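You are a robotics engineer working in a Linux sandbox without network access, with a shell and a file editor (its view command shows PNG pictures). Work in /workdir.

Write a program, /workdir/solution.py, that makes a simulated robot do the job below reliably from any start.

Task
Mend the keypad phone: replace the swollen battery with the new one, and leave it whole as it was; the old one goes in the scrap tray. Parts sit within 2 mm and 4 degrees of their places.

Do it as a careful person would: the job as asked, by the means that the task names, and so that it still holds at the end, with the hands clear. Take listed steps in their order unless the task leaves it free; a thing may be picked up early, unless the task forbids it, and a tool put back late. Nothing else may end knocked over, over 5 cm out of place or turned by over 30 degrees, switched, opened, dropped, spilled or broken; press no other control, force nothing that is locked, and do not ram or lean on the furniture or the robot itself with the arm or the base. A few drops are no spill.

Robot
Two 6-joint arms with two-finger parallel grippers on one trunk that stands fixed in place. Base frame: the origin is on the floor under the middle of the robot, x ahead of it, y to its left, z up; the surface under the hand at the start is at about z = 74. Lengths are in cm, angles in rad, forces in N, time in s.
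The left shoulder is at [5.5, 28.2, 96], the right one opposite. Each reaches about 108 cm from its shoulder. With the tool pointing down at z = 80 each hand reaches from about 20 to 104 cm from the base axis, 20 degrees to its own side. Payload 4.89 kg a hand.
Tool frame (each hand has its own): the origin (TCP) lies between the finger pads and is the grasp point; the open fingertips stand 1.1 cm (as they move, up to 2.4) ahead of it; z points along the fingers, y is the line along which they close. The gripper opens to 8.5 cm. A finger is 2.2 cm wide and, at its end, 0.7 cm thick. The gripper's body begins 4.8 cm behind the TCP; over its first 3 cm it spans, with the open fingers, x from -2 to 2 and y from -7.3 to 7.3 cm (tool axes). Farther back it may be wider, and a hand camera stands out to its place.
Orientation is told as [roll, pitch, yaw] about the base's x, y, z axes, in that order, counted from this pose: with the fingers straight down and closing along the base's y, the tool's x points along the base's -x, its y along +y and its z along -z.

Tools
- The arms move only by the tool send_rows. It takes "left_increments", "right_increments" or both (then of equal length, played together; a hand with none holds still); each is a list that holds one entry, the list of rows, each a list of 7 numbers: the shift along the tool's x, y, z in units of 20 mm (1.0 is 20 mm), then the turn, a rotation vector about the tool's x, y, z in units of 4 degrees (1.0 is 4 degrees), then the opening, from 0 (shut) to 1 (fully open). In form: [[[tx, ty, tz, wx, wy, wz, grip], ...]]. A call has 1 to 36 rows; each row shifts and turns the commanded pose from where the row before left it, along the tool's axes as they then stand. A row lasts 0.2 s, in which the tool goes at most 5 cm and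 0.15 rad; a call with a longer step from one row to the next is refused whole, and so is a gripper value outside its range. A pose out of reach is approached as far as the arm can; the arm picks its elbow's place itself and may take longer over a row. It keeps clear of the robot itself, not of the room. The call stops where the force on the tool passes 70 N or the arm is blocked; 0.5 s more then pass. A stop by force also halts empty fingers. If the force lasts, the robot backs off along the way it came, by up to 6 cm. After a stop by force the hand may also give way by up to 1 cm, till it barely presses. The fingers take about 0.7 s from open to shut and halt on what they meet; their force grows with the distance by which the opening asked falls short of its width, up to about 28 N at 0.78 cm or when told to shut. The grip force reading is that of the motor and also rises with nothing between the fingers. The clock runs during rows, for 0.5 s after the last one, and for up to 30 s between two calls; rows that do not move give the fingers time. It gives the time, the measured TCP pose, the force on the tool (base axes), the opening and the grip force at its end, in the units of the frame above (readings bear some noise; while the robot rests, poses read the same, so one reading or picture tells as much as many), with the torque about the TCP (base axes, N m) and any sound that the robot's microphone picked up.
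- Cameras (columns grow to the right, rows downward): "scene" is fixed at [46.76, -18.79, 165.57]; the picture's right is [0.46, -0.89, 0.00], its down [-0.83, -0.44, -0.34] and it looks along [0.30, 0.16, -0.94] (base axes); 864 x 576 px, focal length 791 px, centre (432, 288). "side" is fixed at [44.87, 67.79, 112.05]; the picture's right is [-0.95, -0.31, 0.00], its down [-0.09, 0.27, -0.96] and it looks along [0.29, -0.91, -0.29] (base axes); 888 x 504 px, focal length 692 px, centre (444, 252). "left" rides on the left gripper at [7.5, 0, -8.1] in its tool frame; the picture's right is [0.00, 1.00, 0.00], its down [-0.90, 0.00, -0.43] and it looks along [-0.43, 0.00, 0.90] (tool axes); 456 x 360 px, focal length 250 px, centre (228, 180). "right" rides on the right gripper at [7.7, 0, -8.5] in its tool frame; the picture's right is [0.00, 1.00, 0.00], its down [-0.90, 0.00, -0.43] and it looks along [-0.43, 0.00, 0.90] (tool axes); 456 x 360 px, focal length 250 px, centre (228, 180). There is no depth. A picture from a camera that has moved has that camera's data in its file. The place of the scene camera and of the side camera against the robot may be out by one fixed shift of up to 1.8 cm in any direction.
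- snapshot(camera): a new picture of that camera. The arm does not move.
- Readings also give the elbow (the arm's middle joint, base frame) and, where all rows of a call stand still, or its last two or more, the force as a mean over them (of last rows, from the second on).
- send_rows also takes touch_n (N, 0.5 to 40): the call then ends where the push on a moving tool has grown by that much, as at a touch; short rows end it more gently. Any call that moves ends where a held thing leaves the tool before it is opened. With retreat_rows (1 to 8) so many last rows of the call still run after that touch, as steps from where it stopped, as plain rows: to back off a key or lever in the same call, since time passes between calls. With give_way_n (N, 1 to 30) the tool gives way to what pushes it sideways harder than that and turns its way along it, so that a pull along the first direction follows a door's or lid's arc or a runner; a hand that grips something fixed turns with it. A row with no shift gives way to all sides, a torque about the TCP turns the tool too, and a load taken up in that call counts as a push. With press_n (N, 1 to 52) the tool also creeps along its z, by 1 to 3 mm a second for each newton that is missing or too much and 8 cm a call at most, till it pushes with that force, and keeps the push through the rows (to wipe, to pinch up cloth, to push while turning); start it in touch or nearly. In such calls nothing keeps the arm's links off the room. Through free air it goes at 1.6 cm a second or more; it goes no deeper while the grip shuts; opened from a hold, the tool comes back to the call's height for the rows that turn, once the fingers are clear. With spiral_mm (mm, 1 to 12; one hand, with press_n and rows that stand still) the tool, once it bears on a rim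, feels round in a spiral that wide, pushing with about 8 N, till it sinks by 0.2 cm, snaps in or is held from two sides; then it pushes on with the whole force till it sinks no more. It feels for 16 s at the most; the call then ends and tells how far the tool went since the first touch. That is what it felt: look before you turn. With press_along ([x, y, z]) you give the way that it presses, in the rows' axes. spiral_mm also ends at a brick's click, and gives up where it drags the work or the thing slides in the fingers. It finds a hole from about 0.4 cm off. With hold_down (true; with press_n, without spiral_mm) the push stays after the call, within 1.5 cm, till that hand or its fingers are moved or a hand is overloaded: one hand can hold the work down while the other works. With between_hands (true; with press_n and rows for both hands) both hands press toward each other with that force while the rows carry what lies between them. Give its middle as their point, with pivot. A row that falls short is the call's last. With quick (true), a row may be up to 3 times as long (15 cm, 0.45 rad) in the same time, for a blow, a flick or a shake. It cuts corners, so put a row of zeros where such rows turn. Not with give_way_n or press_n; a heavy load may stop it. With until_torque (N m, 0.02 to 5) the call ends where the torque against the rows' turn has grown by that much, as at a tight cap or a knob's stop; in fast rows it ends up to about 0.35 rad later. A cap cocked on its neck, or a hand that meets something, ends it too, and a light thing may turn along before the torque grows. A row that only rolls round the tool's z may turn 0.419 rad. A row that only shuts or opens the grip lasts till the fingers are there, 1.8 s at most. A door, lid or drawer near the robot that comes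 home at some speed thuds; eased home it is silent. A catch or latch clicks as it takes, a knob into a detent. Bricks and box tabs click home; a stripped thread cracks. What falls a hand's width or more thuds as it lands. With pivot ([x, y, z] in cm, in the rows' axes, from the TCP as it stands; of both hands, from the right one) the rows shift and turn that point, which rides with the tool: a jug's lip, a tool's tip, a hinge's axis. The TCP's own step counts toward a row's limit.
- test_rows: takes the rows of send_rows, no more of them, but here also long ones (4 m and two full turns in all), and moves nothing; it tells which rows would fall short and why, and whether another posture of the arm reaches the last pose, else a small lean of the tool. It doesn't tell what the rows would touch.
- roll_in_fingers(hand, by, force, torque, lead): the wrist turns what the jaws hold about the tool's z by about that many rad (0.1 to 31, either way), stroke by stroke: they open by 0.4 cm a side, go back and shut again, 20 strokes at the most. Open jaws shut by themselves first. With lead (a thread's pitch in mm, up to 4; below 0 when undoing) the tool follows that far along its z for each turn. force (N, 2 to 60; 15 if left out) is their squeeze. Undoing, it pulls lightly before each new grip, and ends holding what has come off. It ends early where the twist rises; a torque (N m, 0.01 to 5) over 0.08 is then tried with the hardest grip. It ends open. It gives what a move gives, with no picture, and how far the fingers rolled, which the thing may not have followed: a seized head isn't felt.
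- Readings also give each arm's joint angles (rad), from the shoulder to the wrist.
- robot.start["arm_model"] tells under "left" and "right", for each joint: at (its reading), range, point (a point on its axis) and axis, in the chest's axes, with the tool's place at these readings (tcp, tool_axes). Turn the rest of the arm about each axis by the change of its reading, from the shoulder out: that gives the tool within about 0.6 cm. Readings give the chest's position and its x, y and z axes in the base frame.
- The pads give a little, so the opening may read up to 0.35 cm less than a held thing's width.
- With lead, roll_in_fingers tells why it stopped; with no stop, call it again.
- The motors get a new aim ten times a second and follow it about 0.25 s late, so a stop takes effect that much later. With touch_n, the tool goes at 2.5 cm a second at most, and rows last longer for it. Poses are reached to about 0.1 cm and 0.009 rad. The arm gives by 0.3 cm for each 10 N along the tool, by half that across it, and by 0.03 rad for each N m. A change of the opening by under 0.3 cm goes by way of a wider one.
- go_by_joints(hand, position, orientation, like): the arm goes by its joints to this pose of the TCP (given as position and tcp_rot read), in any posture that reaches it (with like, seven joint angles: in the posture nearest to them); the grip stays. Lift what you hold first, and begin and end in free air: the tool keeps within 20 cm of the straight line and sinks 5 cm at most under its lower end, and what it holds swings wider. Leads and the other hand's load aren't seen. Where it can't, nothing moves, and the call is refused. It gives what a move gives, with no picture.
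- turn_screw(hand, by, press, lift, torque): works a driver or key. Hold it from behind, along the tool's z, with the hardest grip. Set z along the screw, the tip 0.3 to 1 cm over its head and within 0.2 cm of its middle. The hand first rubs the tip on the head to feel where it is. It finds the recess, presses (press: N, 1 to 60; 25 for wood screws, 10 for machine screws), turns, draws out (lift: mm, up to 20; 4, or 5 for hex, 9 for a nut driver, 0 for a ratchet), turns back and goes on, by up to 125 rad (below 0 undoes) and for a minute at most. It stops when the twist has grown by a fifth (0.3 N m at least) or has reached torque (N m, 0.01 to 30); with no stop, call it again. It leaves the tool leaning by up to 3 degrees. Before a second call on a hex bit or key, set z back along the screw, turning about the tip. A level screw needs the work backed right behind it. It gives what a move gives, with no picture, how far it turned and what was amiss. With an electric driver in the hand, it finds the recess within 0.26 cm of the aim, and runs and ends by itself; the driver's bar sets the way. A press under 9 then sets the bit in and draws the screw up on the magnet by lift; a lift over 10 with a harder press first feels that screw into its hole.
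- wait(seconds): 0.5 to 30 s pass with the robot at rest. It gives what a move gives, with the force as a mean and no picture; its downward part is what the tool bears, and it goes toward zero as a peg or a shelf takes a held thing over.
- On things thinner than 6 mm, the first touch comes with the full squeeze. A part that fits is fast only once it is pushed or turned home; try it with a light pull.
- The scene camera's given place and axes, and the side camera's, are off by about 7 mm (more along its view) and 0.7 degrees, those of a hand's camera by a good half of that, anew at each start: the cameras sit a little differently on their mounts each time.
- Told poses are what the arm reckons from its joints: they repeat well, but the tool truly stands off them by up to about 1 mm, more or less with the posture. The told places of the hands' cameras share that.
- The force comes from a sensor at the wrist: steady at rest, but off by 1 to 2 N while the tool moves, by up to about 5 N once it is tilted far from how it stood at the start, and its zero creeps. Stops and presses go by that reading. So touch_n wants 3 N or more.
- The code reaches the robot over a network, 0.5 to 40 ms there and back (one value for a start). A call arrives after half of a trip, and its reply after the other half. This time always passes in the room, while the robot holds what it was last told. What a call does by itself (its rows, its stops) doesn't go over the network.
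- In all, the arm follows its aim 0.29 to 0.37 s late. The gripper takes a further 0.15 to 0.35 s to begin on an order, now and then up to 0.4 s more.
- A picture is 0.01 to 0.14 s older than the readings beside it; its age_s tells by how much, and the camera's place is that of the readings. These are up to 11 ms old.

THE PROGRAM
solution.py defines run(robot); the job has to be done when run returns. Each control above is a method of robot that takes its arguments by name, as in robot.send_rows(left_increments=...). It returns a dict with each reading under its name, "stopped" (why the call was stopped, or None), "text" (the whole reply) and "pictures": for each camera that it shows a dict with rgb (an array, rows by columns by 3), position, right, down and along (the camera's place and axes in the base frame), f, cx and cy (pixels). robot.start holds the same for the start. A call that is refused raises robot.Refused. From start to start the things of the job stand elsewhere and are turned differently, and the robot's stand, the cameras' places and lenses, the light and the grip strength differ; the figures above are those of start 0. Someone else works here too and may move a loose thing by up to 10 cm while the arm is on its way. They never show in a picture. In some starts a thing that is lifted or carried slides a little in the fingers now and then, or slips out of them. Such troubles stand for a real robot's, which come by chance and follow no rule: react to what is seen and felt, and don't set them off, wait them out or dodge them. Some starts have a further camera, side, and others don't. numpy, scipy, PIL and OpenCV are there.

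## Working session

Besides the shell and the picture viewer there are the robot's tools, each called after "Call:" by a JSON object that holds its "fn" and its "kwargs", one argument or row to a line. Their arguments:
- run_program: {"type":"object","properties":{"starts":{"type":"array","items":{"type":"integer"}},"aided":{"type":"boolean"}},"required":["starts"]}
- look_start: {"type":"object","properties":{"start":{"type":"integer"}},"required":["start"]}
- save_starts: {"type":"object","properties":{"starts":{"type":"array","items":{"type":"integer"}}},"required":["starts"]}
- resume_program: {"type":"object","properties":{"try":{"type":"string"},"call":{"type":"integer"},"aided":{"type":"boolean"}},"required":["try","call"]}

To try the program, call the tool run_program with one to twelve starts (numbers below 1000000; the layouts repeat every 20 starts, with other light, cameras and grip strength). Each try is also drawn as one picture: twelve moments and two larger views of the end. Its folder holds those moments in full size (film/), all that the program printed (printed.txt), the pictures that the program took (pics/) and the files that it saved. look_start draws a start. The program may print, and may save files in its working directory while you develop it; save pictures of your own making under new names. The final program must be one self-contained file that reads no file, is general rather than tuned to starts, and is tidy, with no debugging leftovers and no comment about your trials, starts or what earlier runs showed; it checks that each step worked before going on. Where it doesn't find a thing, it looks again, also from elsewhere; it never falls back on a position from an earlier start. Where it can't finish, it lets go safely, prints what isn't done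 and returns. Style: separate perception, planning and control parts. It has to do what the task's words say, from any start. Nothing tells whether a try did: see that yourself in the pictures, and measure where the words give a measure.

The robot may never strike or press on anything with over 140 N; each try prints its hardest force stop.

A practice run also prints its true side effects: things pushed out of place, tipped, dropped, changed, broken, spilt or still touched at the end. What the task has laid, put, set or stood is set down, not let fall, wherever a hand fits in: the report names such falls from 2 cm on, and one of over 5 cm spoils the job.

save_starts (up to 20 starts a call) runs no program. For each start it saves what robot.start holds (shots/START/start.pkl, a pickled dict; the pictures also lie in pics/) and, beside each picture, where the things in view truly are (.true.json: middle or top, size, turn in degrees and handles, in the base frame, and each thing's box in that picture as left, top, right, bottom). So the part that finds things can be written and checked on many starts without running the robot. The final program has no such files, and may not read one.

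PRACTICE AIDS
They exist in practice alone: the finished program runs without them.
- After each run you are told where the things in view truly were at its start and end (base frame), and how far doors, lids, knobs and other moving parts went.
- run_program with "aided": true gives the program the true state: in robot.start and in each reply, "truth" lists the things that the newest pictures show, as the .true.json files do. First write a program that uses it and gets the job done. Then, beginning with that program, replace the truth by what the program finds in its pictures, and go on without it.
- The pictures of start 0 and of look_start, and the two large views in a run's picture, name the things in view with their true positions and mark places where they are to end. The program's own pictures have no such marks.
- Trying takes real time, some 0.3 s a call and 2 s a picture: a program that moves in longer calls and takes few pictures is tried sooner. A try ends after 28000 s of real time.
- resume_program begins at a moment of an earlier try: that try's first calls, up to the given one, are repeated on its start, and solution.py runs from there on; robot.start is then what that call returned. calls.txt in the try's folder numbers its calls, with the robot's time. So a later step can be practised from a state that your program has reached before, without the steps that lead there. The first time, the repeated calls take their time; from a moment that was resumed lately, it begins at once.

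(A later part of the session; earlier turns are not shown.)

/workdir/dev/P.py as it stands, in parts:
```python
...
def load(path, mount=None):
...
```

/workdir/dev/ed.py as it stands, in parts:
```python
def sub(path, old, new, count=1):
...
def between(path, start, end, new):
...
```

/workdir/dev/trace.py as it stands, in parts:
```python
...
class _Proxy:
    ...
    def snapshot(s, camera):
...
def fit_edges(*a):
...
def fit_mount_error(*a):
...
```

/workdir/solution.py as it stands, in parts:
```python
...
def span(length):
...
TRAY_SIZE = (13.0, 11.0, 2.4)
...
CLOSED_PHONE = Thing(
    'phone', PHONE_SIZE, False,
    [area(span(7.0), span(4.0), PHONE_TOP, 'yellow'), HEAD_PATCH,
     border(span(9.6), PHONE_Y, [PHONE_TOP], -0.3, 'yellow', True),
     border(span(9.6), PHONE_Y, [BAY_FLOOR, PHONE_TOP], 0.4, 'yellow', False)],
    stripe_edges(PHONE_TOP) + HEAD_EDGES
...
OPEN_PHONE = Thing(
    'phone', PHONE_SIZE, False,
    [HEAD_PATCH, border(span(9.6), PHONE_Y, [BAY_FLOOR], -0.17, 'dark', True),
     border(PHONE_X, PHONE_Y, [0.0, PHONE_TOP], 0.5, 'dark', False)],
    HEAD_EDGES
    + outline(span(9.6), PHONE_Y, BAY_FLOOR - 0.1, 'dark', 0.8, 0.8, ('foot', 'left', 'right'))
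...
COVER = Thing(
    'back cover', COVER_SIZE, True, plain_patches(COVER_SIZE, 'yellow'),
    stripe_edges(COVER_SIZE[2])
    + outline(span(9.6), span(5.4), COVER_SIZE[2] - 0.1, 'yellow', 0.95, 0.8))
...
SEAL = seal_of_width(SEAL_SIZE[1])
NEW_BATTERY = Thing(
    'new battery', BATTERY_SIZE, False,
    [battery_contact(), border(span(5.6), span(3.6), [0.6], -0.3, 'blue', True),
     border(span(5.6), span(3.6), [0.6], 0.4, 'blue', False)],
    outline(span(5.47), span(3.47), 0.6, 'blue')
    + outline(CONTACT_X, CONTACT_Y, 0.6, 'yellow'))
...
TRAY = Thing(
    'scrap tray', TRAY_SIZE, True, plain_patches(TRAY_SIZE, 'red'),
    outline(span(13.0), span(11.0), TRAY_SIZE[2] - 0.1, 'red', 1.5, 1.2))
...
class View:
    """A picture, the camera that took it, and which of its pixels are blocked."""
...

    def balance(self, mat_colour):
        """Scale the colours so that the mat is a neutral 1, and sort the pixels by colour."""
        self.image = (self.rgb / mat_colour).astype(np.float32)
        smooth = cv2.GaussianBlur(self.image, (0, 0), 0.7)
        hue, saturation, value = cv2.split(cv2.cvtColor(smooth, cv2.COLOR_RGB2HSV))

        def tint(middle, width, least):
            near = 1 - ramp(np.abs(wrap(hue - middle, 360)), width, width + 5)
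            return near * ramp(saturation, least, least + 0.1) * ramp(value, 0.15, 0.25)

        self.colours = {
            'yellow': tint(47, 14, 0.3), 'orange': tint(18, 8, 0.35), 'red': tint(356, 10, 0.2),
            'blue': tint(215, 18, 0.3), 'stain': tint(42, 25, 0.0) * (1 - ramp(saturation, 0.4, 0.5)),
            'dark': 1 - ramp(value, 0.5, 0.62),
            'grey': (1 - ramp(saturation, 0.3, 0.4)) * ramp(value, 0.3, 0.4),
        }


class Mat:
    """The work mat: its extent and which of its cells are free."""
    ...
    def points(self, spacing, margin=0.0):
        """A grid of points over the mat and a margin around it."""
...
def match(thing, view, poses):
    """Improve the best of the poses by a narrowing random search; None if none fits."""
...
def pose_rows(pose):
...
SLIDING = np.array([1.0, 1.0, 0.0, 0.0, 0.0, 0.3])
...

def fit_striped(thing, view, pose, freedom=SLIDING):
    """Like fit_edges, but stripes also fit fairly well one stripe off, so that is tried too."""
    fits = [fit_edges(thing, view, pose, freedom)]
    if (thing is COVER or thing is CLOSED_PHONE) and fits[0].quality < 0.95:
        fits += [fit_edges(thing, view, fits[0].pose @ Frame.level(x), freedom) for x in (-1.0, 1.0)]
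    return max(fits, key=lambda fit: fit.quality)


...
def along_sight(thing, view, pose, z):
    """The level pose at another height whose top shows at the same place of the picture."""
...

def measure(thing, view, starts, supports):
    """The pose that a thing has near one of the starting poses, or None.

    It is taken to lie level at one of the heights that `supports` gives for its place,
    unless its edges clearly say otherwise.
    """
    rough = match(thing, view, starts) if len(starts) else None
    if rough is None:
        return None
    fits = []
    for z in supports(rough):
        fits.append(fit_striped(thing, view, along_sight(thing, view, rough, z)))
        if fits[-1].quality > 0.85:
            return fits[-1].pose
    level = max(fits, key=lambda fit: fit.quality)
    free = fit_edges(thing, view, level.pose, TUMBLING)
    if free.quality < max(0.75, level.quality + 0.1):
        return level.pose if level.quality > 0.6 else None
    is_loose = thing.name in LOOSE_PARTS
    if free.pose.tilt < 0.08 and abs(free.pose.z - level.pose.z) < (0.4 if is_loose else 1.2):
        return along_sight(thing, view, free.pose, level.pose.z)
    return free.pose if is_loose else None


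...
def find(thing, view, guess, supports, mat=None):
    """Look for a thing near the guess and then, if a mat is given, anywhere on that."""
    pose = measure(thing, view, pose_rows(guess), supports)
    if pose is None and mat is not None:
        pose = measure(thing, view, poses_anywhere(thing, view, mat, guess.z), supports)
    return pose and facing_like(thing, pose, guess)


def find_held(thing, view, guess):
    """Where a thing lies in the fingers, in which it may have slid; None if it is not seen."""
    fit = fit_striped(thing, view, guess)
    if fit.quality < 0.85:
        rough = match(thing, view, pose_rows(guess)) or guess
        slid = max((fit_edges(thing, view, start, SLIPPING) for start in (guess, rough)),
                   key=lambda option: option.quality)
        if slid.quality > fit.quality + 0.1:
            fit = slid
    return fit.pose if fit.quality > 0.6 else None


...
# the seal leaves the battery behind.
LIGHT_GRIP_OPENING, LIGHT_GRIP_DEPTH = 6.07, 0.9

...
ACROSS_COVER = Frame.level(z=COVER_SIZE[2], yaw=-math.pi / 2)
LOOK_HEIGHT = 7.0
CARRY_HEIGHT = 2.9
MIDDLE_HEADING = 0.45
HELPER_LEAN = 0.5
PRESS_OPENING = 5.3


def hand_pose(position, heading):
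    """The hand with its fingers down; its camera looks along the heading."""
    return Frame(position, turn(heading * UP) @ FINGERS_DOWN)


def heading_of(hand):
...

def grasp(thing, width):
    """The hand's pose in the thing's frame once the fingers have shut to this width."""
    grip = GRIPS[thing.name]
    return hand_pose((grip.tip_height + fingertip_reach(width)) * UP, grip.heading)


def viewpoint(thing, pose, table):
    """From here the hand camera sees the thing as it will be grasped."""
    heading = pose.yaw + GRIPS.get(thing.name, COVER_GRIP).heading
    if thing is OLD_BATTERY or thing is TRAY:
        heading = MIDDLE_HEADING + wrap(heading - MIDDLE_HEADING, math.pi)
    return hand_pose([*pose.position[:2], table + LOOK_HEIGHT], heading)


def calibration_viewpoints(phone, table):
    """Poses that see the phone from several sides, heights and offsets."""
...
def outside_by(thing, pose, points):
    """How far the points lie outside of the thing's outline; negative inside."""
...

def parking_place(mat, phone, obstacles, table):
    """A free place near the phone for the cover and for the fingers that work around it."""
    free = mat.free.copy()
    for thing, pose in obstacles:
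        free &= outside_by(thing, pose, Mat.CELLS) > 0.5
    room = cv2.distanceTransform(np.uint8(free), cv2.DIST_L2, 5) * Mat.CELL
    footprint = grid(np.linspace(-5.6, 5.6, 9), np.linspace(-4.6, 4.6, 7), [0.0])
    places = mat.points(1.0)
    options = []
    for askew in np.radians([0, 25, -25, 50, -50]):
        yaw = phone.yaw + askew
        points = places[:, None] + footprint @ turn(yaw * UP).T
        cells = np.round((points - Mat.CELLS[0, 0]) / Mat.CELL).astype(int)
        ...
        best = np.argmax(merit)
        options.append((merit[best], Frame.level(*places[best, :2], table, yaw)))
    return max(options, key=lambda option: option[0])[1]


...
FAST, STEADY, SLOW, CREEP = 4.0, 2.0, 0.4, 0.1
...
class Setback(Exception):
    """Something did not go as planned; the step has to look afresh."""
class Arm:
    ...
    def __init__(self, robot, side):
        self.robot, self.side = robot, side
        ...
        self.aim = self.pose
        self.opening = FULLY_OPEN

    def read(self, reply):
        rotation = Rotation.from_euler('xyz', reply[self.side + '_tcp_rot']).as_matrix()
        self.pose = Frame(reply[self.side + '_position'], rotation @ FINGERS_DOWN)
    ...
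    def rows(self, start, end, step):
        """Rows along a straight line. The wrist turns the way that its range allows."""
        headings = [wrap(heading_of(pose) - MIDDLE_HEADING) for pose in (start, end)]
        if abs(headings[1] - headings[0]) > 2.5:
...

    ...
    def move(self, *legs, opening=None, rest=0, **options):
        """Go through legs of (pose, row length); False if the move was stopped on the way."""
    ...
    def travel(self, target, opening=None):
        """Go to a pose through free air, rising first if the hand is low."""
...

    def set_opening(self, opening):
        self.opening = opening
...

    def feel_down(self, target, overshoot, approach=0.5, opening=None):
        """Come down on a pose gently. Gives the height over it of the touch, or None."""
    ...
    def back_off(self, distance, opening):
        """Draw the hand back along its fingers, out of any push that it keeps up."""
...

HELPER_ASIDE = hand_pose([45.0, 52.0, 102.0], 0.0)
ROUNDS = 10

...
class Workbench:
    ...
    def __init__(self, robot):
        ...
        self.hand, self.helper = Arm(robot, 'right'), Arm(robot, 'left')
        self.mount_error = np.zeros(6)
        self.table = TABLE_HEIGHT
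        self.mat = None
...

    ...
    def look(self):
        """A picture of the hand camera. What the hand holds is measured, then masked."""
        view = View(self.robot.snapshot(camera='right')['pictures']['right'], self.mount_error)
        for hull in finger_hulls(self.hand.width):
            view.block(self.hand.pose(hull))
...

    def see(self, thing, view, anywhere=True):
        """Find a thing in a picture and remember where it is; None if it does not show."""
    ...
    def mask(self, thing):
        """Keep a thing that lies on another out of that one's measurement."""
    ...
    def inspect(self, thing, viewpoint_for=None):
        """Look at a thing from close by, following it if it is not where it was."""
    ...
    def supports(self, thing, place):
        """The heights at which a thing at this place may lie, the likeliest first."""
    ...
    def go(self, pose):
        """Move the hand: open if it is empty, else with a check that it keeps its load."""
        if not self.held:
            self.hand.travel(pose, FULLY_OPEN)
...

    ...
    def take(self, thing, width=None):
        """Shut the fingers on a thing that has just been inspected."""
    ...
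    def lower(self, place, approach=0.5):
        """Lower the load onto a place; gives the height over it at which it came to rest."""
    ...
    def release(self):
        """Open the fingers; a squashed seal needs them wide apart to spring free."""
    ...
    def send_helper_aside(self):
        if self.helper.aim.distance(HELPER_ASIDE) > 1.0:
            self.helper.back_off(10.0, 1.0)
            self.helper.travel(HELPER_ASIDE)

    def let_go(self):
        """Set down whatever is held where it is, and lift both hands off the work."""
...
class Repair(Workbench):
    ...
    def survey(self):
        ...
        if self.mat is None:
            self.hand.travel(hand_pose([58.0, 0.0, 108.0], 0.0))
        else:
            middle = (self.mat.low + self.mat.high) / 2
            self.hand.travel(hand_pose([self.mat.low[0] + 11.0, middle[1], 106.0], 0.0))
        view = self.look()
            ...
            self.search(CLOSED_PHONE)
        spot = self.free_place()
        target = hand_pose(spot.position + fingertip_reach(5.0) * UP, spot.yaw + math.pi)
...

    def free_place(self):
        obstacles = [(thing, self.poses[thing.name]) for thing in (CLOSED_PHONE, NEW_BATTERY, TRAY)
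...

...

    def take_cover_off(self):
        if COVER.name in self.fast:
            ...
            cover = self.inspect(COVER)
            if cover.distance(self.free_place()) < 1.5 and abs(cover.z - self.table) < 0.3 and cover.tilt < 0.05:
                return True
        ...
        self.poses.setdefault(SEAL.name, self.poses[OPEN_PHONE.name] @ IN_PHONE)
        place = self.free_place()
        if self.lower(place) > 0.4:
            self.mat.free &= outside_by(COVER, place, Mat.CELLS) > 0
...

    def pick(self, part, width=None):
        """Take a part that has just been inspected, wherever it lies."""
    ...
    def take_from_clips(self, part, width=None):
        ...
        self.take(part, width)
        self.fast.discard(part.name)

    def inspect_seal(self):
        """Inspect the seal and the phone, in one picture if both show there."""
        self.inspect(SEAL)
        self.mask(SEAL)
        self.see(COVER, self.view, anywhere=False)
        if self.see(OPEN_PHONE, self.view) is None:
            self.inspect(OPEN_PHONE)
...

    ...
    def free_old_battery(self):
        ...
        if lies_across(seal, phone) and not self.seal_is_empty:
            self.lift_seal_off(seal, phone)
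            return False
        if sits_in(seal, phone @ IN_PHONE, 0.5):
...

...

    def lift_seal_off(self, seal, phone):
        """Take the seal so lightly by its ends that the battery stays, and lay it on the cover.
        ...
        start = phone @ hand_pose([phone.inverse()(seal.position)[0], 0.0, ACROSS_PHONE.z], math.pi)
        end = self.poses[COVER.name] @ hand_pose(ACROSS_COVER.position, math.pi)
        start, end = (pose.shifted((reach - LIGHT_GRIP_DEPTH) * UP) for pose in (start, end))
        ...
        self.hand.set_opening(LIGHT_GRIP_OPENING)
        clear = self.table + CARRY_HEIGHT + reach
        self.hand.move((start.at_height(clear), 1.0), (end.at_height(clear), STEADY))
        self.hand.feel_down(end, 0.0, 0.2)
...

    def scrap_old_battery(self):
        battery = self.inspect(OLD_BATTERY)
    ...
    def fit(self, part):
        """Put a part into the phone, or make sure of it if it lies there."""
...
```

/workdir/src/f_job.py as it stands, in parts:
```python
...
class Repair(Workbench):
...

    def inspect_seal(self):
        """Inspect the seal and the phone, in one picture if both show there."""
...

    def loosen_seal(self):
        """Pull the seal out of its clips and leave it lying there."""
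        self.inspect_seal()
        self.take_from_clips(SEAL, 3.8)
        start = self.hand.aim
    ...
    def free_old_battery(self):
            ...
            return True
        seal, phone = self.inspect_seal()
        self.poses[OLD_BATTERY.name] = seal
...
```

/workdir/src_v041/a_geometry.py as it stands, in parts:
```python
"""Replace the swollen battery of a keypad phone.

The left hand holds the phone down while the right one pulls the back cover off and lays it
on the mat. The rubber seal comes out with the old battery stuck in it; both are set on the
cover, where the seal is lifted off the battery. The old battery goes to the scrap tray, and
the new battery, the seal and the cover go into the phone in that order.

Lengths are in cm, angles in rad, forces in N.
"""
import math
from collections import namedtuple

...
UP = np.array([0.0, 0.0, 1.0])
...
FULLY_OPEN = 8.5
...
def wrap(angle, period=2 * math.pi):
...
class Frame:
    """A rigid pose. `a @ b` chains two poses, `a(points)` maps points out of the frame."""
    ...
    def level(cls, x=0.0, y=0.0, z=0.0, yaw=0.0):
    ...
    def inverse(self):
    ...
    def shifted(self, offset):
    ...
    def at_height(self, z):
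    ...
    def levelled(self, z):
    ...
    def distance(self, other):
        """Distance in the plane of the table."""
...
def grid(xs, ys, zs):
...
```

```bash
cd /workdir && cat dev/build.sh dev/trace.py dev/ed.py dev/lg.sh dev/P.py dev/gbase.py dev/g3.py; ls runs | tail -20; ls shots | head -30
```

```text
#!/bin/bash
cd /workdir
if [ "$1" = final ]; then cat src/*.py > solution.py; else cat src/*.py dev/trace.py > solution.py; fi
python3 -c "exec(open('/workdir/solution.py').read())" && wc -l solution.py


# ---------------- development tracing (not part of the solution) ----------------
import pickle, time as _time, traceback
np.set_printoptions(precision=2, suppress=True, linewidth=200)
_print = print
def _log(*a):
    with open('log.txt', 'a') as f: _print(*a, file=f)
def print(*a): _print(*a); _log('##', *a)
_NAMES = {'phone':'keypad phone','back cover':'yellow back cover','seal':'battery seal','new battery':'new battery','old battery':'swollen battery','scrap tray':'scrap tray'}
class _Proxy:
    def __init__(s, robot): s.r = robot; s.start = robot.start; s.Refused = robot.Refused; s.n = 0; s.truth = {}; s.clock = 0; s.last = robot.start
    def _t(s, r):
        t = r.get('truth')
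        if isinstance(t, dict): t = t.get('things', t)
        if t: s.truth = {x['name']: x for x in t}
    def send_rows(s, **k):
        r = s.r.send_rows(**k); s.n += 1; s._t(r); s.last = r
        side = 'left' if 'left_increments' in k else 'right'
        extra = [e for e in r['text'].split('chest axes')[-1].split('\n')[1:] if 'truth' not in e]
        o = ','.join(x for x in k if 'incr' not in x)
        _log(f"   {s.n} [{r['clock']:.1f}] {side[0]} n={len(k[side+'_increments'][0])} {o} p={np.array(r[side+'_position'])} F={np.array(r[side+'_force'])} w={r[side+'_grip_width']} gf={r[side+'_grip_force']}", ' | '.join(e.replace("the force on the tool changed by as much as was asked; the commanded pose now lies on the row's line, as far along as the tool got",'TOUCH').replace('(right hand): ','').replace('(left hand): ','')[:200] for e in extra))
        return r
    def snapshot(s, camera):
        r = s.r.snapshot(camera=camera); s.n += 1; s._t(r)
        _log(f'   {s.n} snap {camera}')
        J = _JOB[0]
        pickle.dump(dict(pic=r['pictures'][camera], truth=s.truth, hand=(J.hand.pose.position, J.hand.pose.axes), width=J.hand.width, mount=J.mount_error, table=J.table,
                         held=J.held and (J.held.thing.name, J.held.in_hand.position, J.held.in_hand.axes), mat=J.mat and (J.mat.low, J.mat.high),
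                         poses={k: (v.position, v.axes) for k, v in J.poses.items()}), open(f's{s.n:03d}.pkl', 'wb'))
        return r
_JOB = []
_find = find; _find_held = find_held
def _report(thing, p, what):
    t = _JOB[0].robot.truth.get(_NAMES[thing.name]); e = ''
    if p is not None:
        e = f'{p.position} yaw {math.degrees(p.yaw):.1f} tilt {math.degrees(p.tilt):.1f}'
        if t:
            T = Frame.level(*t['centre'][:2], t['foot_top_z'][0], math.radians(t['yaw'])) @ Frame.level(1.4*(thing.name == 'phone'))
            e += f"  ERR {T.inverse()(p.position)} {wrap(math.degrees(p.yaw-T.yaw), 90 if thing is TRAY else 360):+.1f} true tilt {t.get('tilt')}"
    elif t: e = f"None (true {t['centre']} {t['yaw']} t{t.get('tilt')})"
    _log(f'      {what} {thing.name}: {e or None} q={_Q}')
    return p
def find(thing, *a):
    _Q.clear(); return _report(thing, _find(thing, *a), 'find')
def find_held(thing, view, guess):
    _Q.clear(); p = _find_held(thing, view, guess)
    return _report(thing, p, 'held' + ('' if p is None else str(guess.inverse()(p.position))))
_Q = []
_fit_edges = fit_edges
def fit_edges(*a):
    f = _fit_edges(*a); _Q.append(round(float(f.quality), 2)); return f
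_fme = fit_mount_error
def fit_mount_error(*a):
    _Q.clear(); e = _fme(*a); _log('      CAL', _Q, e is not None and np.round(e*[1,1,1,57.3,57.3,57.3], 3)); return e
_init = Repair.__init__
def _new_init(self, robot):
    _JOB[:] = [self]; _init(self, robot)
Repair.__init__ = _new_init
def _logged(cls, name):
    f = getattr(cls, name)
    def g(self, *a, **k):
        _log(f'{name}', *[x.name for x in a if isinstance(x, Thing)])
        r = f(self, *a, **k)
        if name in ('lower', 'press_home', 'survey'): _log(f'   -> {name}', r, f'table {self.table:.2f}' if name == 'survey' else '')
        return r
    setattr(cls, name, g)
for _n in ('survey','calibrate','take_cover_off','take_from_clips','loosen_seal','free_old_battery','lift_seal_off','lay_seal_across','scrap_old_battery','fit','insert','press_home','take','lower','search','let_go'): _logged(Repair, _n)
_run = run
def run(robot):
    try: _run(_Proxy(robot))
    except Exception: traceback.print_exc(); print(traceback.format_exc()); _log(traceback.format_exc())
def sub(path, old, new, count=1):
    path = '/workdir/src/'+path if '/' not in path else path
    s = open(path).read(); assert old in s, 'NOT FOUND: '+old[:80]; open(path,'w').write(s.replace(old, new, count))
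def between(path, start, end, new):
    path = '/workdir/src/'+path if '/' not in path else path
    s = open(path).read(); a = s.index(start); b = s.index(end, a) if end else len(s); open(path,'w').write(s[:a]+new+s[b:])
B, C, D, E, F = 'b_parts.py', 'c_perception.py', 'd_planning.py', 'e_control.py', 'f_job.py'
#!/bin/bash
# compact view of a log: lg.sh run from_call to_call
awk -v a=$2 -v b=$3 '{ if ($1 ~ /^[0-9]+$/) n=$1; if (n>=a && n<=b) print }' /workdir/runs/$1/log.txt | grep -v "snap right" | sed -E 's/ +/ /g; s/stopped in row/stop/; s/true tilt/tt/; s/\[ /[/g; s/ \]/]/g' | cut -c1-175
import pickle, glob, sys, json, time
for _f in ('a_geometry','b_parts','c_perception','d_planning'): exec(open(f'/workdir/src/{_f}.py').read())
np.set_printoptions(precision=3, suppress=True, linewidth=200)
NAMES = {'phone':'keypad phone','back cover':'yellow back cover','seal':'battery seal','new battery':'new battery','old battery':'swollen battery','scrap tray':'scrap tray'}
def tpose(thing, truth):
    t = truth.get(NAMES[thing.name])
    return t and Frame.level(*t['centre'][:2], t['foot_top_z'][0], math.radians(t['yaw']+90*(thing.name=='scrap tray'))) @ Frame.level(1.4*(thing.name == 'phone'))
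def load(path, mount=None):
    d = pickle.load(open(path,'rb')); v = View(d['pic'], d['mount'] if mount is None else mount)
    hand = Frame(*d['hand'])
    for h in finger_hulls(d['width']): v.block(hand(h))
    if d['mat']:
        m = Mat.__new__(Mat); m.low, m.high = d['mat']; c = m.colour_in(v); d['M'] = m
        if c is not None: v.balance(c)
    d['P'] = {k: Frame(*p) for k, p in d['poses'].items()}; d['H'] = hand
    return v, d
def overlay(v, items, out, scale=4, crop=None):
    im = cv2.resize(np.uint8(v.rgb*(0.6+0.4*v.clear[...,None]))[...,::-1], None, fx=scale, fy=scale, interpolation=cv2.INTER_CUBIC)
    allp = []
    for thing, pose in items:
        p = (v.project(pose(np.vstack(edge_points(thing, v, pose)[:2])))+0.5)*scale-0.5; allp.append(p)
        for q in p: cv2.circle(im, tuple(np.round(q).astype(int)), 1, (0,255,0), -1)
    if crop is not None:
        a = np.vstack(allp); lo = np.maximum(0, a.min(0)-crop*scale).astype(int); hi = (a.max(0)+crop*scale).astype(int)
        im = im[lo[1]:hi[1], lo[0]:hi[0]]
    if out: cv2.imwrite(out, im)
    return im

def setup(robot, opening):
    global r, h
    r = _Proxy(robot); h = Arm(r, 'right'); _JOB[:] = [type('J',(),dict(hand=h, mount_error=np.zeros(6), table=74, held=None, mat=None, poses={}, robot=r))]
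    h.opening = opening
def S(tag):
    r.snapshot(camera='right')
    t = r.truth.get('battery seal'); b = r.truth.get('swollen battery')
    print(tag, 't', round(r.last['clock'],1), 'z', round(h.pose.z,2), 'w', h.width, 'gf', r.last['right_grip_force'], 'seal', t and (t['centre'], t['foot_top_z'], t['yaw'], t['tilt']), 'batt', b and (b['centre'], b['tilt']), h.heard)
    return t and Frame.level(*t['centre'][:2], t['foot_top_z'][0], math.radians(t['yaw']))
def raw(*steps):
    """steps: (target, opening) one row each"""
    rows = []
    for target, opening in steps:
        rows.append([*map(float, h.rows(h.aim, target, 5.0)[0]), opening/FULLY_OPEN]); h.aim = target; h.opening = opening
    h.read(r.send_rows(right_increments=[rows]))
def run(robot):
    setup(robot, 8.5)
    print(robot.start['text'])
    for x, y, z, hd in ((77.2, 19.8, 81, 61), (77.2, 19.8, 78, 61), (77.2, 19.8, 81, -119), (77.2, 19.8, 81, 0), (77.2, 19.8, 81, 120), (77.2,19.8,81,-60)):
        rows = [[*map(float, q), 1.0] for q in h.rows(h.aim, hand_pose([x,y,z], math.radians(hd)), 4.0)]
        print(x, y, z, hd, robot.test_rows(right_increments=[rows])['text'][:600])
    print(robot.start.get('arm_model'))
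038_start6
039_start15
040_start15
041_start1
041_start15
041_start19
041_start6
042_start15
043_start1
044_start1
045_start19
046_start19
047_start1
048_start15
048_start19
048_start2
048_start6
049_start19
050_start15
051_start2
0
1
10
11
12
13
14
15
16
17
18
19
2
3
4
5
6
7
8
9
```

```bash
cd /workdir && cp -r src src_v048 && cat > /tmp/e1.py <<'EOF'
exec(open('/workdir/dev/ed.py').read())
A='a_geometry.py'
between(A, '"""Replace the swollen', 'import math', '''"""Replace the swollen battery of a keypad phone.

The left hand holds the phone down while the right one pulls the back cover off and loosens
the rubber seal. The old battery sticks in the seal, so both are laid across the phone, and
the seal is lifted off onto the cover with a light grip. The old battery goes to the scrap
tray, and the new battery, the seal and the cover go into the phone in that order.

Lengths are in cm, angles in rad, forces in N.
"""
import copy
''')
# ---- perception
sub(C, '''    def balance(self, mat_colour):''', '''    def without(self, colour):
        """The same view with everything of one colour blocked."""
        other = copy.copy(self)
        other.clear = self.clear * (1 - cv2.dilate(np.uint8(self.colours[colour] > 0.5), np.ones((5, 5))))
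        return other

    def balance(self, mat_colour):''')
between(C, 'def fit_striped(', 'def fit_mount_error(', '''def fit_around(thing, view, pose, freedom=SLIDING):
    """Like fit_edges, but a poor fit is tried again from nearby: stripes fit fairly well one
    stripe off, and the foot of a wall can pass for its rim."""
    fits = [fit_edges(thing, view, pose, freedom)]
    if thing is COVER or thing is CLOSED_PHONE:
        shifts = [(-1.0, 0.0), (1.0, 0.0)]
    else:
        shifts = [(-0.35, 0.0), (0.35, 0.0), (0.0, -0.35), (0.0, 0.35)]
    if fits[0].quality < 0.95:
        fits += [fit_edges(thing, view, fits[0].pose @ Frame.level(*shift), freedom) for shift in shifts]
    return max(fits, key=lambda fit: fit.quality)


''')
between(C, 'def measure(', '    level = max(fits', '''def measure(thing, view, starts, supports):
    """The pose that a thing has near one of the starting poses, or None.

    It is taken to lie level at one of the heights that `supports` gives for its place,
    unless its edges clearly say otherwise.
    """
    rough = match(thing, view, starts) if len(starts) else None
    if rough is None:
        return None
    trials = [along_sight(thing, view, rough, z) for z in supports(rough)]
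    if len(starts) == 1 and rough.distance(Frame.level(*starts[0])) < 1.5:
        trials.append(Frame.level(*starts[0]).at_height(trials[0].z))
    fits = []
    for trial in trials:
        fits.append(fit_around(thing, view, trial))
        if fits[-1].quality > 0.85:
            return fits[-1].pose
''')
sub(C, '''    pose = measure(thing, view, pose_rows(guess), supports)
    if pose is None and mat''', '''    if thing is OPEN_PHONE or thing is COVER:
        view = view.without('orange')
    pose = measure(thing, view, pose_rows(guess), supports)
    if pose is None and mat''')
sub(C, "fit = fit_striped(thing, view, guess)", "fit = fit_around(thing, view, guess)")
# ---- planning
sub(D, "LIGHT_GRIP_OPENING, LIGHT_GRIP_DEPTH = 6.07, 0.9", "LIGHT_GRIP_OPENING, LIGHT_GRIP_DEPTH = 6.16, 0.9")
sub(D, '''MIDDLE_HEADING = 0.45
HELPER_LEAN = 0.5
PRESS_OPENING = 5.3
''', '''HELPER_LEAN = 0.5
PRESS_OPENING = 5.3

# For each arm: the upright axis that it swings about, the heading in the middle of its
# wrist's range, and where its hand waits.
ARM_AXIS = {'left': np.array([6.0, 42.0]), 'right': np.array([6.0, -42.0])}
MIDDLE_HEADING = {'left': -0.45, 'right': 0.45}
WAITING_PLACE = {'left': (45.0, 52.0, 102.0), 'right': (50.0, -42.0, 102.0)}
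''')
sub(D, '''def grasp(thing, width):''', '''def overreach(side, positions):
    """How far places lie beyond the reach of a hand whose fingers point down."""
    limit = np.interp(positions[..., 2], [81.0, 106.0], [90.0, 83.0])
    return np.linalg.norm(positions[..., :2] - ARM_AXIS[side], axis=-1) - limit


def within_reach(side, pose):
    inward = np.append(ARM_AXIS[side] - pose.position[:2], 0.0)
    return pose.shifted(max(0.0, overreach(side, pose.position)) * inward / np.linalg.norm(inward))


def grasp(thing, width):''')
sub(D, "        heading = MIDDLE_HEADING + wrap(heading - MIDDLE_HEADING, math.pi)", "        heading = MIDDLE_HEADING['right'] + wrap(heading - MIDDLE_HEADING['right'], math.pi)")
sub(D, '''def parking_place(mat, phone, obstacles, table):
    """A free place near the phone for the cover and for the fingers that work around it."""''', '''def parking_place(thing, mat, phone, obstacles, sides):
    """A free place near the phone, in reach of these arms, for a thing and the fingers around it."""''')
sub(D, '''    for thing, pose in obstacles:
        free &= outside_by(thing, pose, Mat.CELLS) > 0.5''', '''    for obstacle, pose in obstacles:
        free &= outside_by(obstacle, pose, Mat.CELLS) > 0.5''')
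sub(D, '''    footprint = grid(np.linspace(-5.6, 5.6, 9), np.linspace(-4.6, 4.6, 7), [0.0])
    places = mat.points(1.0)
''', '''    footprint = grid(np.linspace(*span(thing.size[0] + 1.6), 9), np.linspace(*span(thing.size[1] + 3.8), 7), [0.0])
    places = mat.points(1.0)
    places = places[np.all([overreach(side, places) < -3.0 for side in sides], axis=0)]
''')
sub(D, "Frame.level(*places[best, :2], table, yaw)", "Frame.level(*places[best, :2], phone.z, yaw)")
# ---- control
sub(E, '''        self.opening = FULLY_OPEN

    def read''', '''        self.opening = FULLY_OPEN
        self.mount_error = np.zeros(6)

    def read''')
sub(E, "wrap(heading_of(pose) - MIDDLE_HEADING) for", "wrap(heading_of(pose) - MIDDLE_HEADING[self.side]) for")
sub(E, '''    def set_opening(self, opening):''', '''    def stand_aside(self):
        self.travel(hand_pose(WAITING_PLACE[self.side], 0.0))

    @property
    def is_aside(self):
        return np.linalg.norm(self.aim.position - WAITING_PLACE[self.side]) < 1.0

    def set_opening(self, opening):''')
# ---- job
sub(F, "HELPER_ASIDE = hand_pose([45.0, 52.0, 102.0], 0.0)\n", "")
sub(F, "        self.mount_error = np.zeros(6)\n", "")
sub(F, "        view = View(self.robot.snapshot(camera='right')['pictures']['right'], self.mount_error)\n",
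"""        side = self.hand.side
        view = View(self.robot.snapshot(camera=side)['pictures'][side], self.hand.mount_error)
""")
sub(F, '''        """Move the hand: open if it is empty, else with a check that it keeps its load."""
''', '''        """Move the hand as near as it reaches: open if it is empty, else minding its load."""
        pose = within_reach(self.hand.side, pose)
''')
sub(F, '''        if self.helper.aim.distance(HELPER_ASIDE) > 1.0:
            self.helper.back_off(10.0, 1.0)
            self.helper.travel(HELPER_ASIDE)
''', '''        if not self.helper.is_aside:
            self.helper.back_off(10.0, 1.0)
            self.helper.stand_aside()

    def swap_hands(self):
        self.let_go()
        self.hand.stand_aside()
        self.hand, self.helper = self.helper, self.hand
''')
sub(F, "        self.helper.travel(HELPER_ASIDE)\n        self.mat", "        self.helper.stand_aside()\n        self.mat")
sub(F, "self.hand.travel(hand_pose([self.mat.low[0] + 11.0, middle[1], 106.0], 0.0))", "self.go(hand_pose([self.mat.low[0] + 11.0, middle[1], 106.0], 0.0))")
sub(F, "self.hand.travel(hand_pose([58.0, 0.0, 108.0], 0.0))", "self.go(hand_pose([58.0, 0.0, 108.0], 0.0))")
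sub(F, "spot = self.free_place()", "spot = self.free_place(COVER)")
between(F, "    def free_place(self):", "    def take_cover_off(self):", '''    def free_place(self, part, others=(NEW_BATTERY, TRAY)):
        obstacles = [(thing, self.poses[thing.name]) for thing in (OPEN_PHONE, *others)
                     if thing.name in self.poses and thing is not part]
        phone = self.poses[OPEN_PHONE.name].levelled(self.table)
        return parking_place(part, self.mat, phone, obstacles, {'right', self.hand.side})

    def calibrate(self, model=CLOSED_PHONE):
        """Work out how the camera sits on the hand from several views of the phone."""
        phone = self.inspect(model).levelled(self.table)
        views = [self.view]
        for pose in calibration_viewpoints(phone, self.table):
            self.go(pose)
            views.append(self.look())
        error = fit_mount_error(model, views, phone)
        if error is None:
            raise Setback('the views of the phone do not agree')
        self.hand.mount_error = error
        return True

    def fetch(self, part):
        """Have the left hand bring a part that lies beyond the reach of the right one."""
        self.swap_hands()
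        try:
            if not self.hand.mount_error.any():
                self.calibrate(OPEN_PHONE)
            self.inspect(part)
            self.take(part)
            self.lower(self.free_place(part, (COVER, SEAL, NEW_BATTERY, TRAY)))
            self.release()
        finally:
            self.swap_hands()

''')
sub(F, "cover.distance(self.free_place()) < 1.5", "cover.distance(self.free_place(COVER)) < 1.5")
sub(F, "        place = self.free_place()\n", "        place = self.free_place(COVER)\n")
sub(F, '''        self.mask(SEAL)
        self.see(COVER, self.view, anywhere=False)
        if self.see(OPEN''', '''        if self.see(OPEN''')
sub(F, '''            self.lift_seal_off(seal, phone)
            return False''', '''            self.lift_seal_off(seal, phone, self.see(COVER, self.view, anywhere=False) or self.inspect(COVER))
            return False''')
sub(F, "def lift_seal_off(self, seal, phone):", "def lift_seal_off(self, seal, phone, cover):")
sub(F, "end = self.poses[COVER.name] @ hand_pose(ACROSS_COVER.position, math.pi)", "end = cover @ hand_pose(ACROSS_COVER.position, math.pi)")
between(F, "        clear = self.table + CARRY_HEIGHT + reach\n", "    def scrap_old_battery", '''        clear = self.table + TRAY_SIZE[2] + 0.2 + reach
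        self.hand.move((start.at_height(clear), 1.2), (end.at_height(clear), FAST), (end.shifted(1.1 * UP), STEADY))
        self.hand.feel_down(self.hand.aim.at_height(end.z), 0.0, 0.2)
        self.hand.set_opening(7.5)
        self.poses[SEAL.name] = self.hand.aim.at_height(end.z) @ start.inverse() @ seal
        self.hand.move((self.hand.aim.at_height(self.table + LOOK_HEIGHT), STEADY))

''')
sub(F, '''        self.fast.discard(part.name)
        self.pick(part, 2.1''', '''        self.fast.discard(part.name)
        if overreach('right', pose.position) > 0:
            self.fetch(part)
            return False
        self.pick(part, 2.1''')
T='/workdir/dev/trace.py'
sub(T, "mount=J.mount_error", "mount=J.hand.mount_error")
sub(T, "'search','let_go')", "'search','let_go','fetch')")
EOF
python3 /tmp/e1.py && dev/build.sh && grep -n "^def peek\|self.lower(self.poses\[COVER" solution.py
```

```text
1457 solution.py
1249:            self.lower(self.poses[COVER.name] @ ACROSS_COVER)
```

```bash
cd /workdir && cat > /tmp/e2.py <<'EOF'
exec(open('/workdir/dev/ed.py').read())
between(F, "    def inspect_seal(self):", "    def loosen_seal(self):", '''    def inspect_seal(self, *others):
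        """Inspect the seal and some other things, in one picture if they all show there."""
        self.inspect(SEAL)
        unseen = [thing for thing in others if self.see(thing, self.view) is None]
        if unseen:
            for thing in (*unseen, SEAL):
                self.inspect(thing)
        return [self.poses[thing.name] for thing in (SEAL, *others)]

''')
sub(F, "        self.inspect_seal()\n        self.take_from_clips", "        self.inspect_seal(OPEN_PHONE)\n        self.take_from_clips")
sub(F, "seal, phone = self.inspect_seal()", "seal, phone, cover = self.inspect_seal(OPEN_PHONE, COVER)")
sub(F, "self.lift_seal_off(seal, phone, self.see(COVER, self.view, anywhere=False) or self.inspect(COVER))", "self.lift_seal_off(seal, phone, cover)")
sub(F, "self.lower(self.poses[COVER.name] @ ACROSS_COVER)", "self.lower(cover @ ACROSS_COVER)")
EOF
python3 /tmp/e2.py && dev/build.sh
```

```text
1458 solution.py
```

Call:
{"fn": "run_program", "kwargs": {
  "starts": [2,15,3,9],
  "aided": true
}}

```text
start 2: the program ran to its end; ended at 287 s after 159 calls; force stops 0; side effects: none; picture: runs/052_start2/film.png
truly, at the start (base frame, cm): keypad phone middle [73.6, 3.0, 75.0], turned -120.0 degrees; new battery middle [77.2, 19.8, 75.6], turned -119.0 degrees; yellow back cover middle [72.9, 1.8, 75.5], turned -120.0 degrees; scrap top [77.5, -12.0, 74.4], turned -90.0 degrees; nose piece middle [61.2, 35.0, 75.6], turned -90.0 degrees; ball bearing middle [61.2, 42.0, 75.5], turned -90.0 degrees; chuck body middle [67.5, 42.0, 75.4], turned -90.0 degrees; tool housing middle [80.5, 35.0, 79.0], turned -90.0 degrees; grey parts board middle [71.0, 38.5, 75.4], turned -90.0 degrees; knurled chuck nut middle [74.0, 38.5, 75.3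], turned -90.0 degrees; winding rod middle [80.6, 41.9, 79.2], turned -90.0 degrees; battery board middle [77.2, 19.8, 74.6], turned -119.0 degrees; scrap tray middle [77.5, -12.0, 75.2], turned -90.0 degrees
truly, at the end (base frame, cm): keypad phone middle [73.7, 3.0, 75.0], turned -120.0 degrees; new battery middle [73.0, 1.7, 75.3], turned -120.0 degrees; yellow back cover middle [73.0, 1.8, 75.5], turned -120.0 degrees; swollen battery middle [77.5, -11.9, 74.7], turned 90.0 degrees; scrap top [77.5, -12.0, 74.4], turned -90.0 degrees; scrap tray middle [77.5, -12.0, 75.2], turned -90.0 degrees; battery board middle [77.1, 19.8, 74.6], turned -119.0 degrees; leaflet middle [100.6, -2.6, 87.3], turned -88.0 degrees; ball bearing middle [61.2, 42.0, 75.5], turned -90.0 degrees; nose piece middle [61.2, 35.0, 75.6], turned -90.0 degrees; chuck body middle [67.5, 42.0, 75.4], turned -90.0 degrees; tool housing middle [80.5, 35.0, 79.0], turned -90.0 degrees; grey parts board middle [71.0, 38.5, 75.4], turned -90.0 degrees; knurled chuck nut middle [74.0, 38.5, 75.3], turned -90.0 degrees; grey parts board middle [71.0, 68.5, 74.6], turned -90.0 degrees; winding rod middle [80.6, 41.9, 79.2], turned -90.0 degrees
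Trying again: the new battery slipped from the fingers.
Trying again: the fingers did not shut on the new battery.
Trying again: the fingers did not shut on the new battery.
The phone has its new battery and is closed; the old one is in the scrap tray.

start 15: the program ran to its end; ended at 250 s after 151 calls; force stops 0; side effects: none; picture: runs/052_start15/film.png
truly, at the start (base frame, cm): keypad phone middle [58.2, -9.8, 75.0], turned -159.0 degrees; new battery middle [63.6, 9.1, 75.6], turned -122.0 degrees; yellow back cover middle [56.9, -10.3, 75.5], turned -159.0 degrees; scrap top [62.5, -22.0, 74.4], turned -90.0 degrees; tool housing middle [65.5, 25.0, 79.0], turned -90.0 degrees; battery board middle [63.6, 9.1, 74.6], turned -122.0 degrees; winding rod middle [65.6, 31.9, 79.2], turned -90.0 degrees; knurled chuck nut middle [59.0, 28.5, 75.3], turned -90.0 degrees; collet middle [52.5, 25.0, 75.1], turned -90.0 degrees; grey parts board middle [56.0, 28.5, 75.4], turned -90.0 degrees; nose piece middle [46.2, 25.0, 75.6], turned -90.0 degrees; chuck body middle [52.5, 32.0, 75.4], turned -90.0 degrees; scrap tray middle [62.5, -22.0, 75.2], turned -90.0 degrees; leaflet middle [87.6, -10.4, 87.3], turned -91.0 degrees; ball bearing middle [46.2, 32.0, 75.5], turned -90.0 degrees; leaflet middle [83.4, 43.5, 87.3], turned -90.0 degrees
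truly, at the end (base frame, cm): keypad phone middle [58.2, -9.6, 75.0], turned -159.0 degrees; new battery middle [56.9, -10.1, 75.3], turned -159.0 degrees; yellow back cover middle [56.9, -10.1, 75.5], turned -159.0 degrees; swollen battery middle [62.4, -22.0, 74.7], turned 89.0 degrees; scrap top [62.5, -22.0, 74.4], turned -90.0 degrees; scrap tray middle [62.5, -22.0, 75.2], turned -90.0 degrees; battery board middle [63.6, 9.1, 74.6], turned -122.0 degrees; leaflet middle [87.6, -10.4, 87.3], turned -91.0 degrees; ball bearing middle [46.2, 32.0, 75.5], turned -90.0 degrees; chuck body middle [52.5, 32.0, 75.4], turned -90.0 degrees; winding rod middle [65.6, 31.9, 79.2], turned -90.0 degrees; nose piece middle [46.2, 25.0, 75.6], turned -90.0 degrees; grey parts board middle [56.0, 28.5, 75.4], turned -90.0 degrees; knurled chuck nut middle [59.0, 28.5, 75.3], turned -90.0 degrees; collet middle [52.5, 25.0, 75.1], turned -90.0 degrees; tool housing middle [65.5, 25.0, 79.0], turned -90.0 degrees
Trying again: the new battery slipped from the fingers.
Trying again: the fingers did not shut on the new battery.
Trying again: the fingers did not shut on the new battery.
The phone has its new battery and is closed; the old one is in the scrap tray.

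start 3: the program ran to its end; ended at 202 s after 129 calls; force stops 0; side effects: kp seal is still touched; picture: runs/052_start3/film.png
truly, at the start (base frame, cm): keypad phone middle [68.8, -3.9, 75.0], turned -117.0 degrees; new battery middle [62.9, 10.6, 75.6], turned -71.0 degrees; yellow back cover middle [68.1, -5.1, 75.5], turned -117.0 degrees; scrap top [72.5, -22.0, 74.4], turned -90.0 degrees; nose piece middle [56.2, 25.0, 75.6], turned -90.0 degrees; collet middle [62.5, 25.0, 75.1], turned -90.0 degrees; ball bearing middle [56.2, 32.0, 75.5], turned -90.0 degrees; battery board middle [62.9, 10.6, 74.6], turned -71.0 degrees; chuck body middle [62.5, 32.0, 75.4], turned -90.0 degrees; grey parts board middle [66.0, 28.5, 75.4], turned -90.0 degrees; tool housing middle [75.5, 25.0, 79.0], turned -90.0 degrees; knurled chuck nut middle [69.0, 28.5, 75.3], turned -90.0 degrees; winding rod middle [75.6, 31.9, 79.2], turned -90.0 degrees; scrap tray middle [72.5, -22.0, 75.2], turned -90.0 degrees
truly, at the end (base frame, cm): keypad phone middle [78.1, 1.6, 75.0], turned -125.0 degrees; new battery middle [78.5, -0.2, 75.5], turned -120.0 degrees; battery seal middle [73.7, -12.5, 92.8], turned -128.0 degrees; yellow back cover middle [57.1, -2.3, 74.5], turned -116.0 degrees; swollen battery middle [72.4, -21.9, 74.7], turned 90.0 degrees; scrap top [72.5, -22.0, 74.4], turned -90.0 degrees; scrap tray middle [72.5, -22.0, 75.2], turned -90.0 degrees; leaflet middle [95.2, -4.9, 87.3], turned -80.0 degrees; battery board middle [62.9, 10.6, 74.6], turned -71.0 degrees; ball bearing middle [56.2, 32.0, 75.5], turned -90.0 degrees; grey parts board middle [66.0, 58.5, 74.6], turned -90.0 degrees; chuck body middle [62.5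, 32.0, 75.4], turned -90.0 degrees; nose piece middle [56.2, 25.0, 75.6], turned -90.0 degrees; gearbox middle [75.5, 55.0, 76.6], turned -90.0 degrees; collet middle [62.5, 25.0, 75.1], turned -90.0 degrees; grey parts board middle [66.0, 28.5, 75.4], turned -90.0 degrees
Trying again: the seal slipped from the fingers.
Stopped at fitting the seal: the seal is nowhere to be seen.
Not done: fitting the seal; fitting the back cover.

start 9: the program ran to its end; ended at 283 s after 156 calls; force stops 0; side effects: none; picture: runs/052_start9/film.png
truly, at the start (base frame, cm): keypad phone middle [65.0, 14.1, 75.0], turned -88.0 degrees; new battery middle [78.3, 23.5, 75.6], turned -103.0 degrees; yellow back cover middle [65.1, 12.7, 75.5], turned -88.0 degrees; scrap top [79.2, 4.1, 74.4], turned 74.0 degrees; nose piece middle [61.2, 40.0, 75.6], turned -90.0 degrees; ball bearing middle [61.2, 47.0, 75.5], turned -90.0 degrees; chuck body middle [67.5, 47.0, 75.4], turned -90.0 degrees; grey parts board middle [71.0, 43.5, 75.4], turned -90.0 degrees; knurled chuck nut middle [74.0, 43.5, 75.3], turned -90.0 degrees; tool housing middle [80.5, 40.0, 79.0], turned -90.0 degrees; winding rod middle [80.6, 46.9, 79.2], turned -90.0 degrees; scrap tray middle [79.2, 4.1, 75.2], turned 74.0 degrees; battery board middle [78.3, 23.5, 74.6], turned -103.0 degrees; leaflet middle [102.6, 4.2, 87.3], turned -99.0 degrees
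truly, at the end (base frame, cm): keypad phone middle [65.0, 14.1, 75.0], turned -89.0 degrees; new battery middle [65.1, 12.7, 75.3], turned -89.0 degrees; yellow back cover middle [65.1, 12.7, 75.5], turned -89.0 degrees; swollen battery middle [79.0, 4.2, 74.7], turned 75.0 degrees; scrap top [79.2, 4.1, 74.4], turned 74.0 degrees; scrap tray middle [79.2, 4.1, 75.2], turned 74.0 degrees; battery board middle [78.3, 23.5, 74.6], turned -103.0 degrees; ball bearing middle [61.2, 47.0, 75.5], turned -90.0 degrees; nose piece middle [61.2, 40.0, 75.6], turned -90.0 degrees; tool housing middle [80.5, 40.0, 79.0], turned -90.0 degrees; chuck body middle [67.5, 47.0, 75.4], turned -90.0 degrees; grey parts board middle [71.0, 43.5, 75.4], turned -90.0 degrees; knurled chuck nut middle [74.0, 43.5, 75.3], turned -90.0 degrees; leaflet middle [102.6, 4.2, 87.3], turned -99.0 degrees; winding rod middle [80.6, 46.9, 79.2], turned -90.0 degrees; grey parts board middle [71.0, 73.5, 74.6], turned -90.0 degrees
The phone has its new battery and is closed; the old one is in the scrap tray.
```

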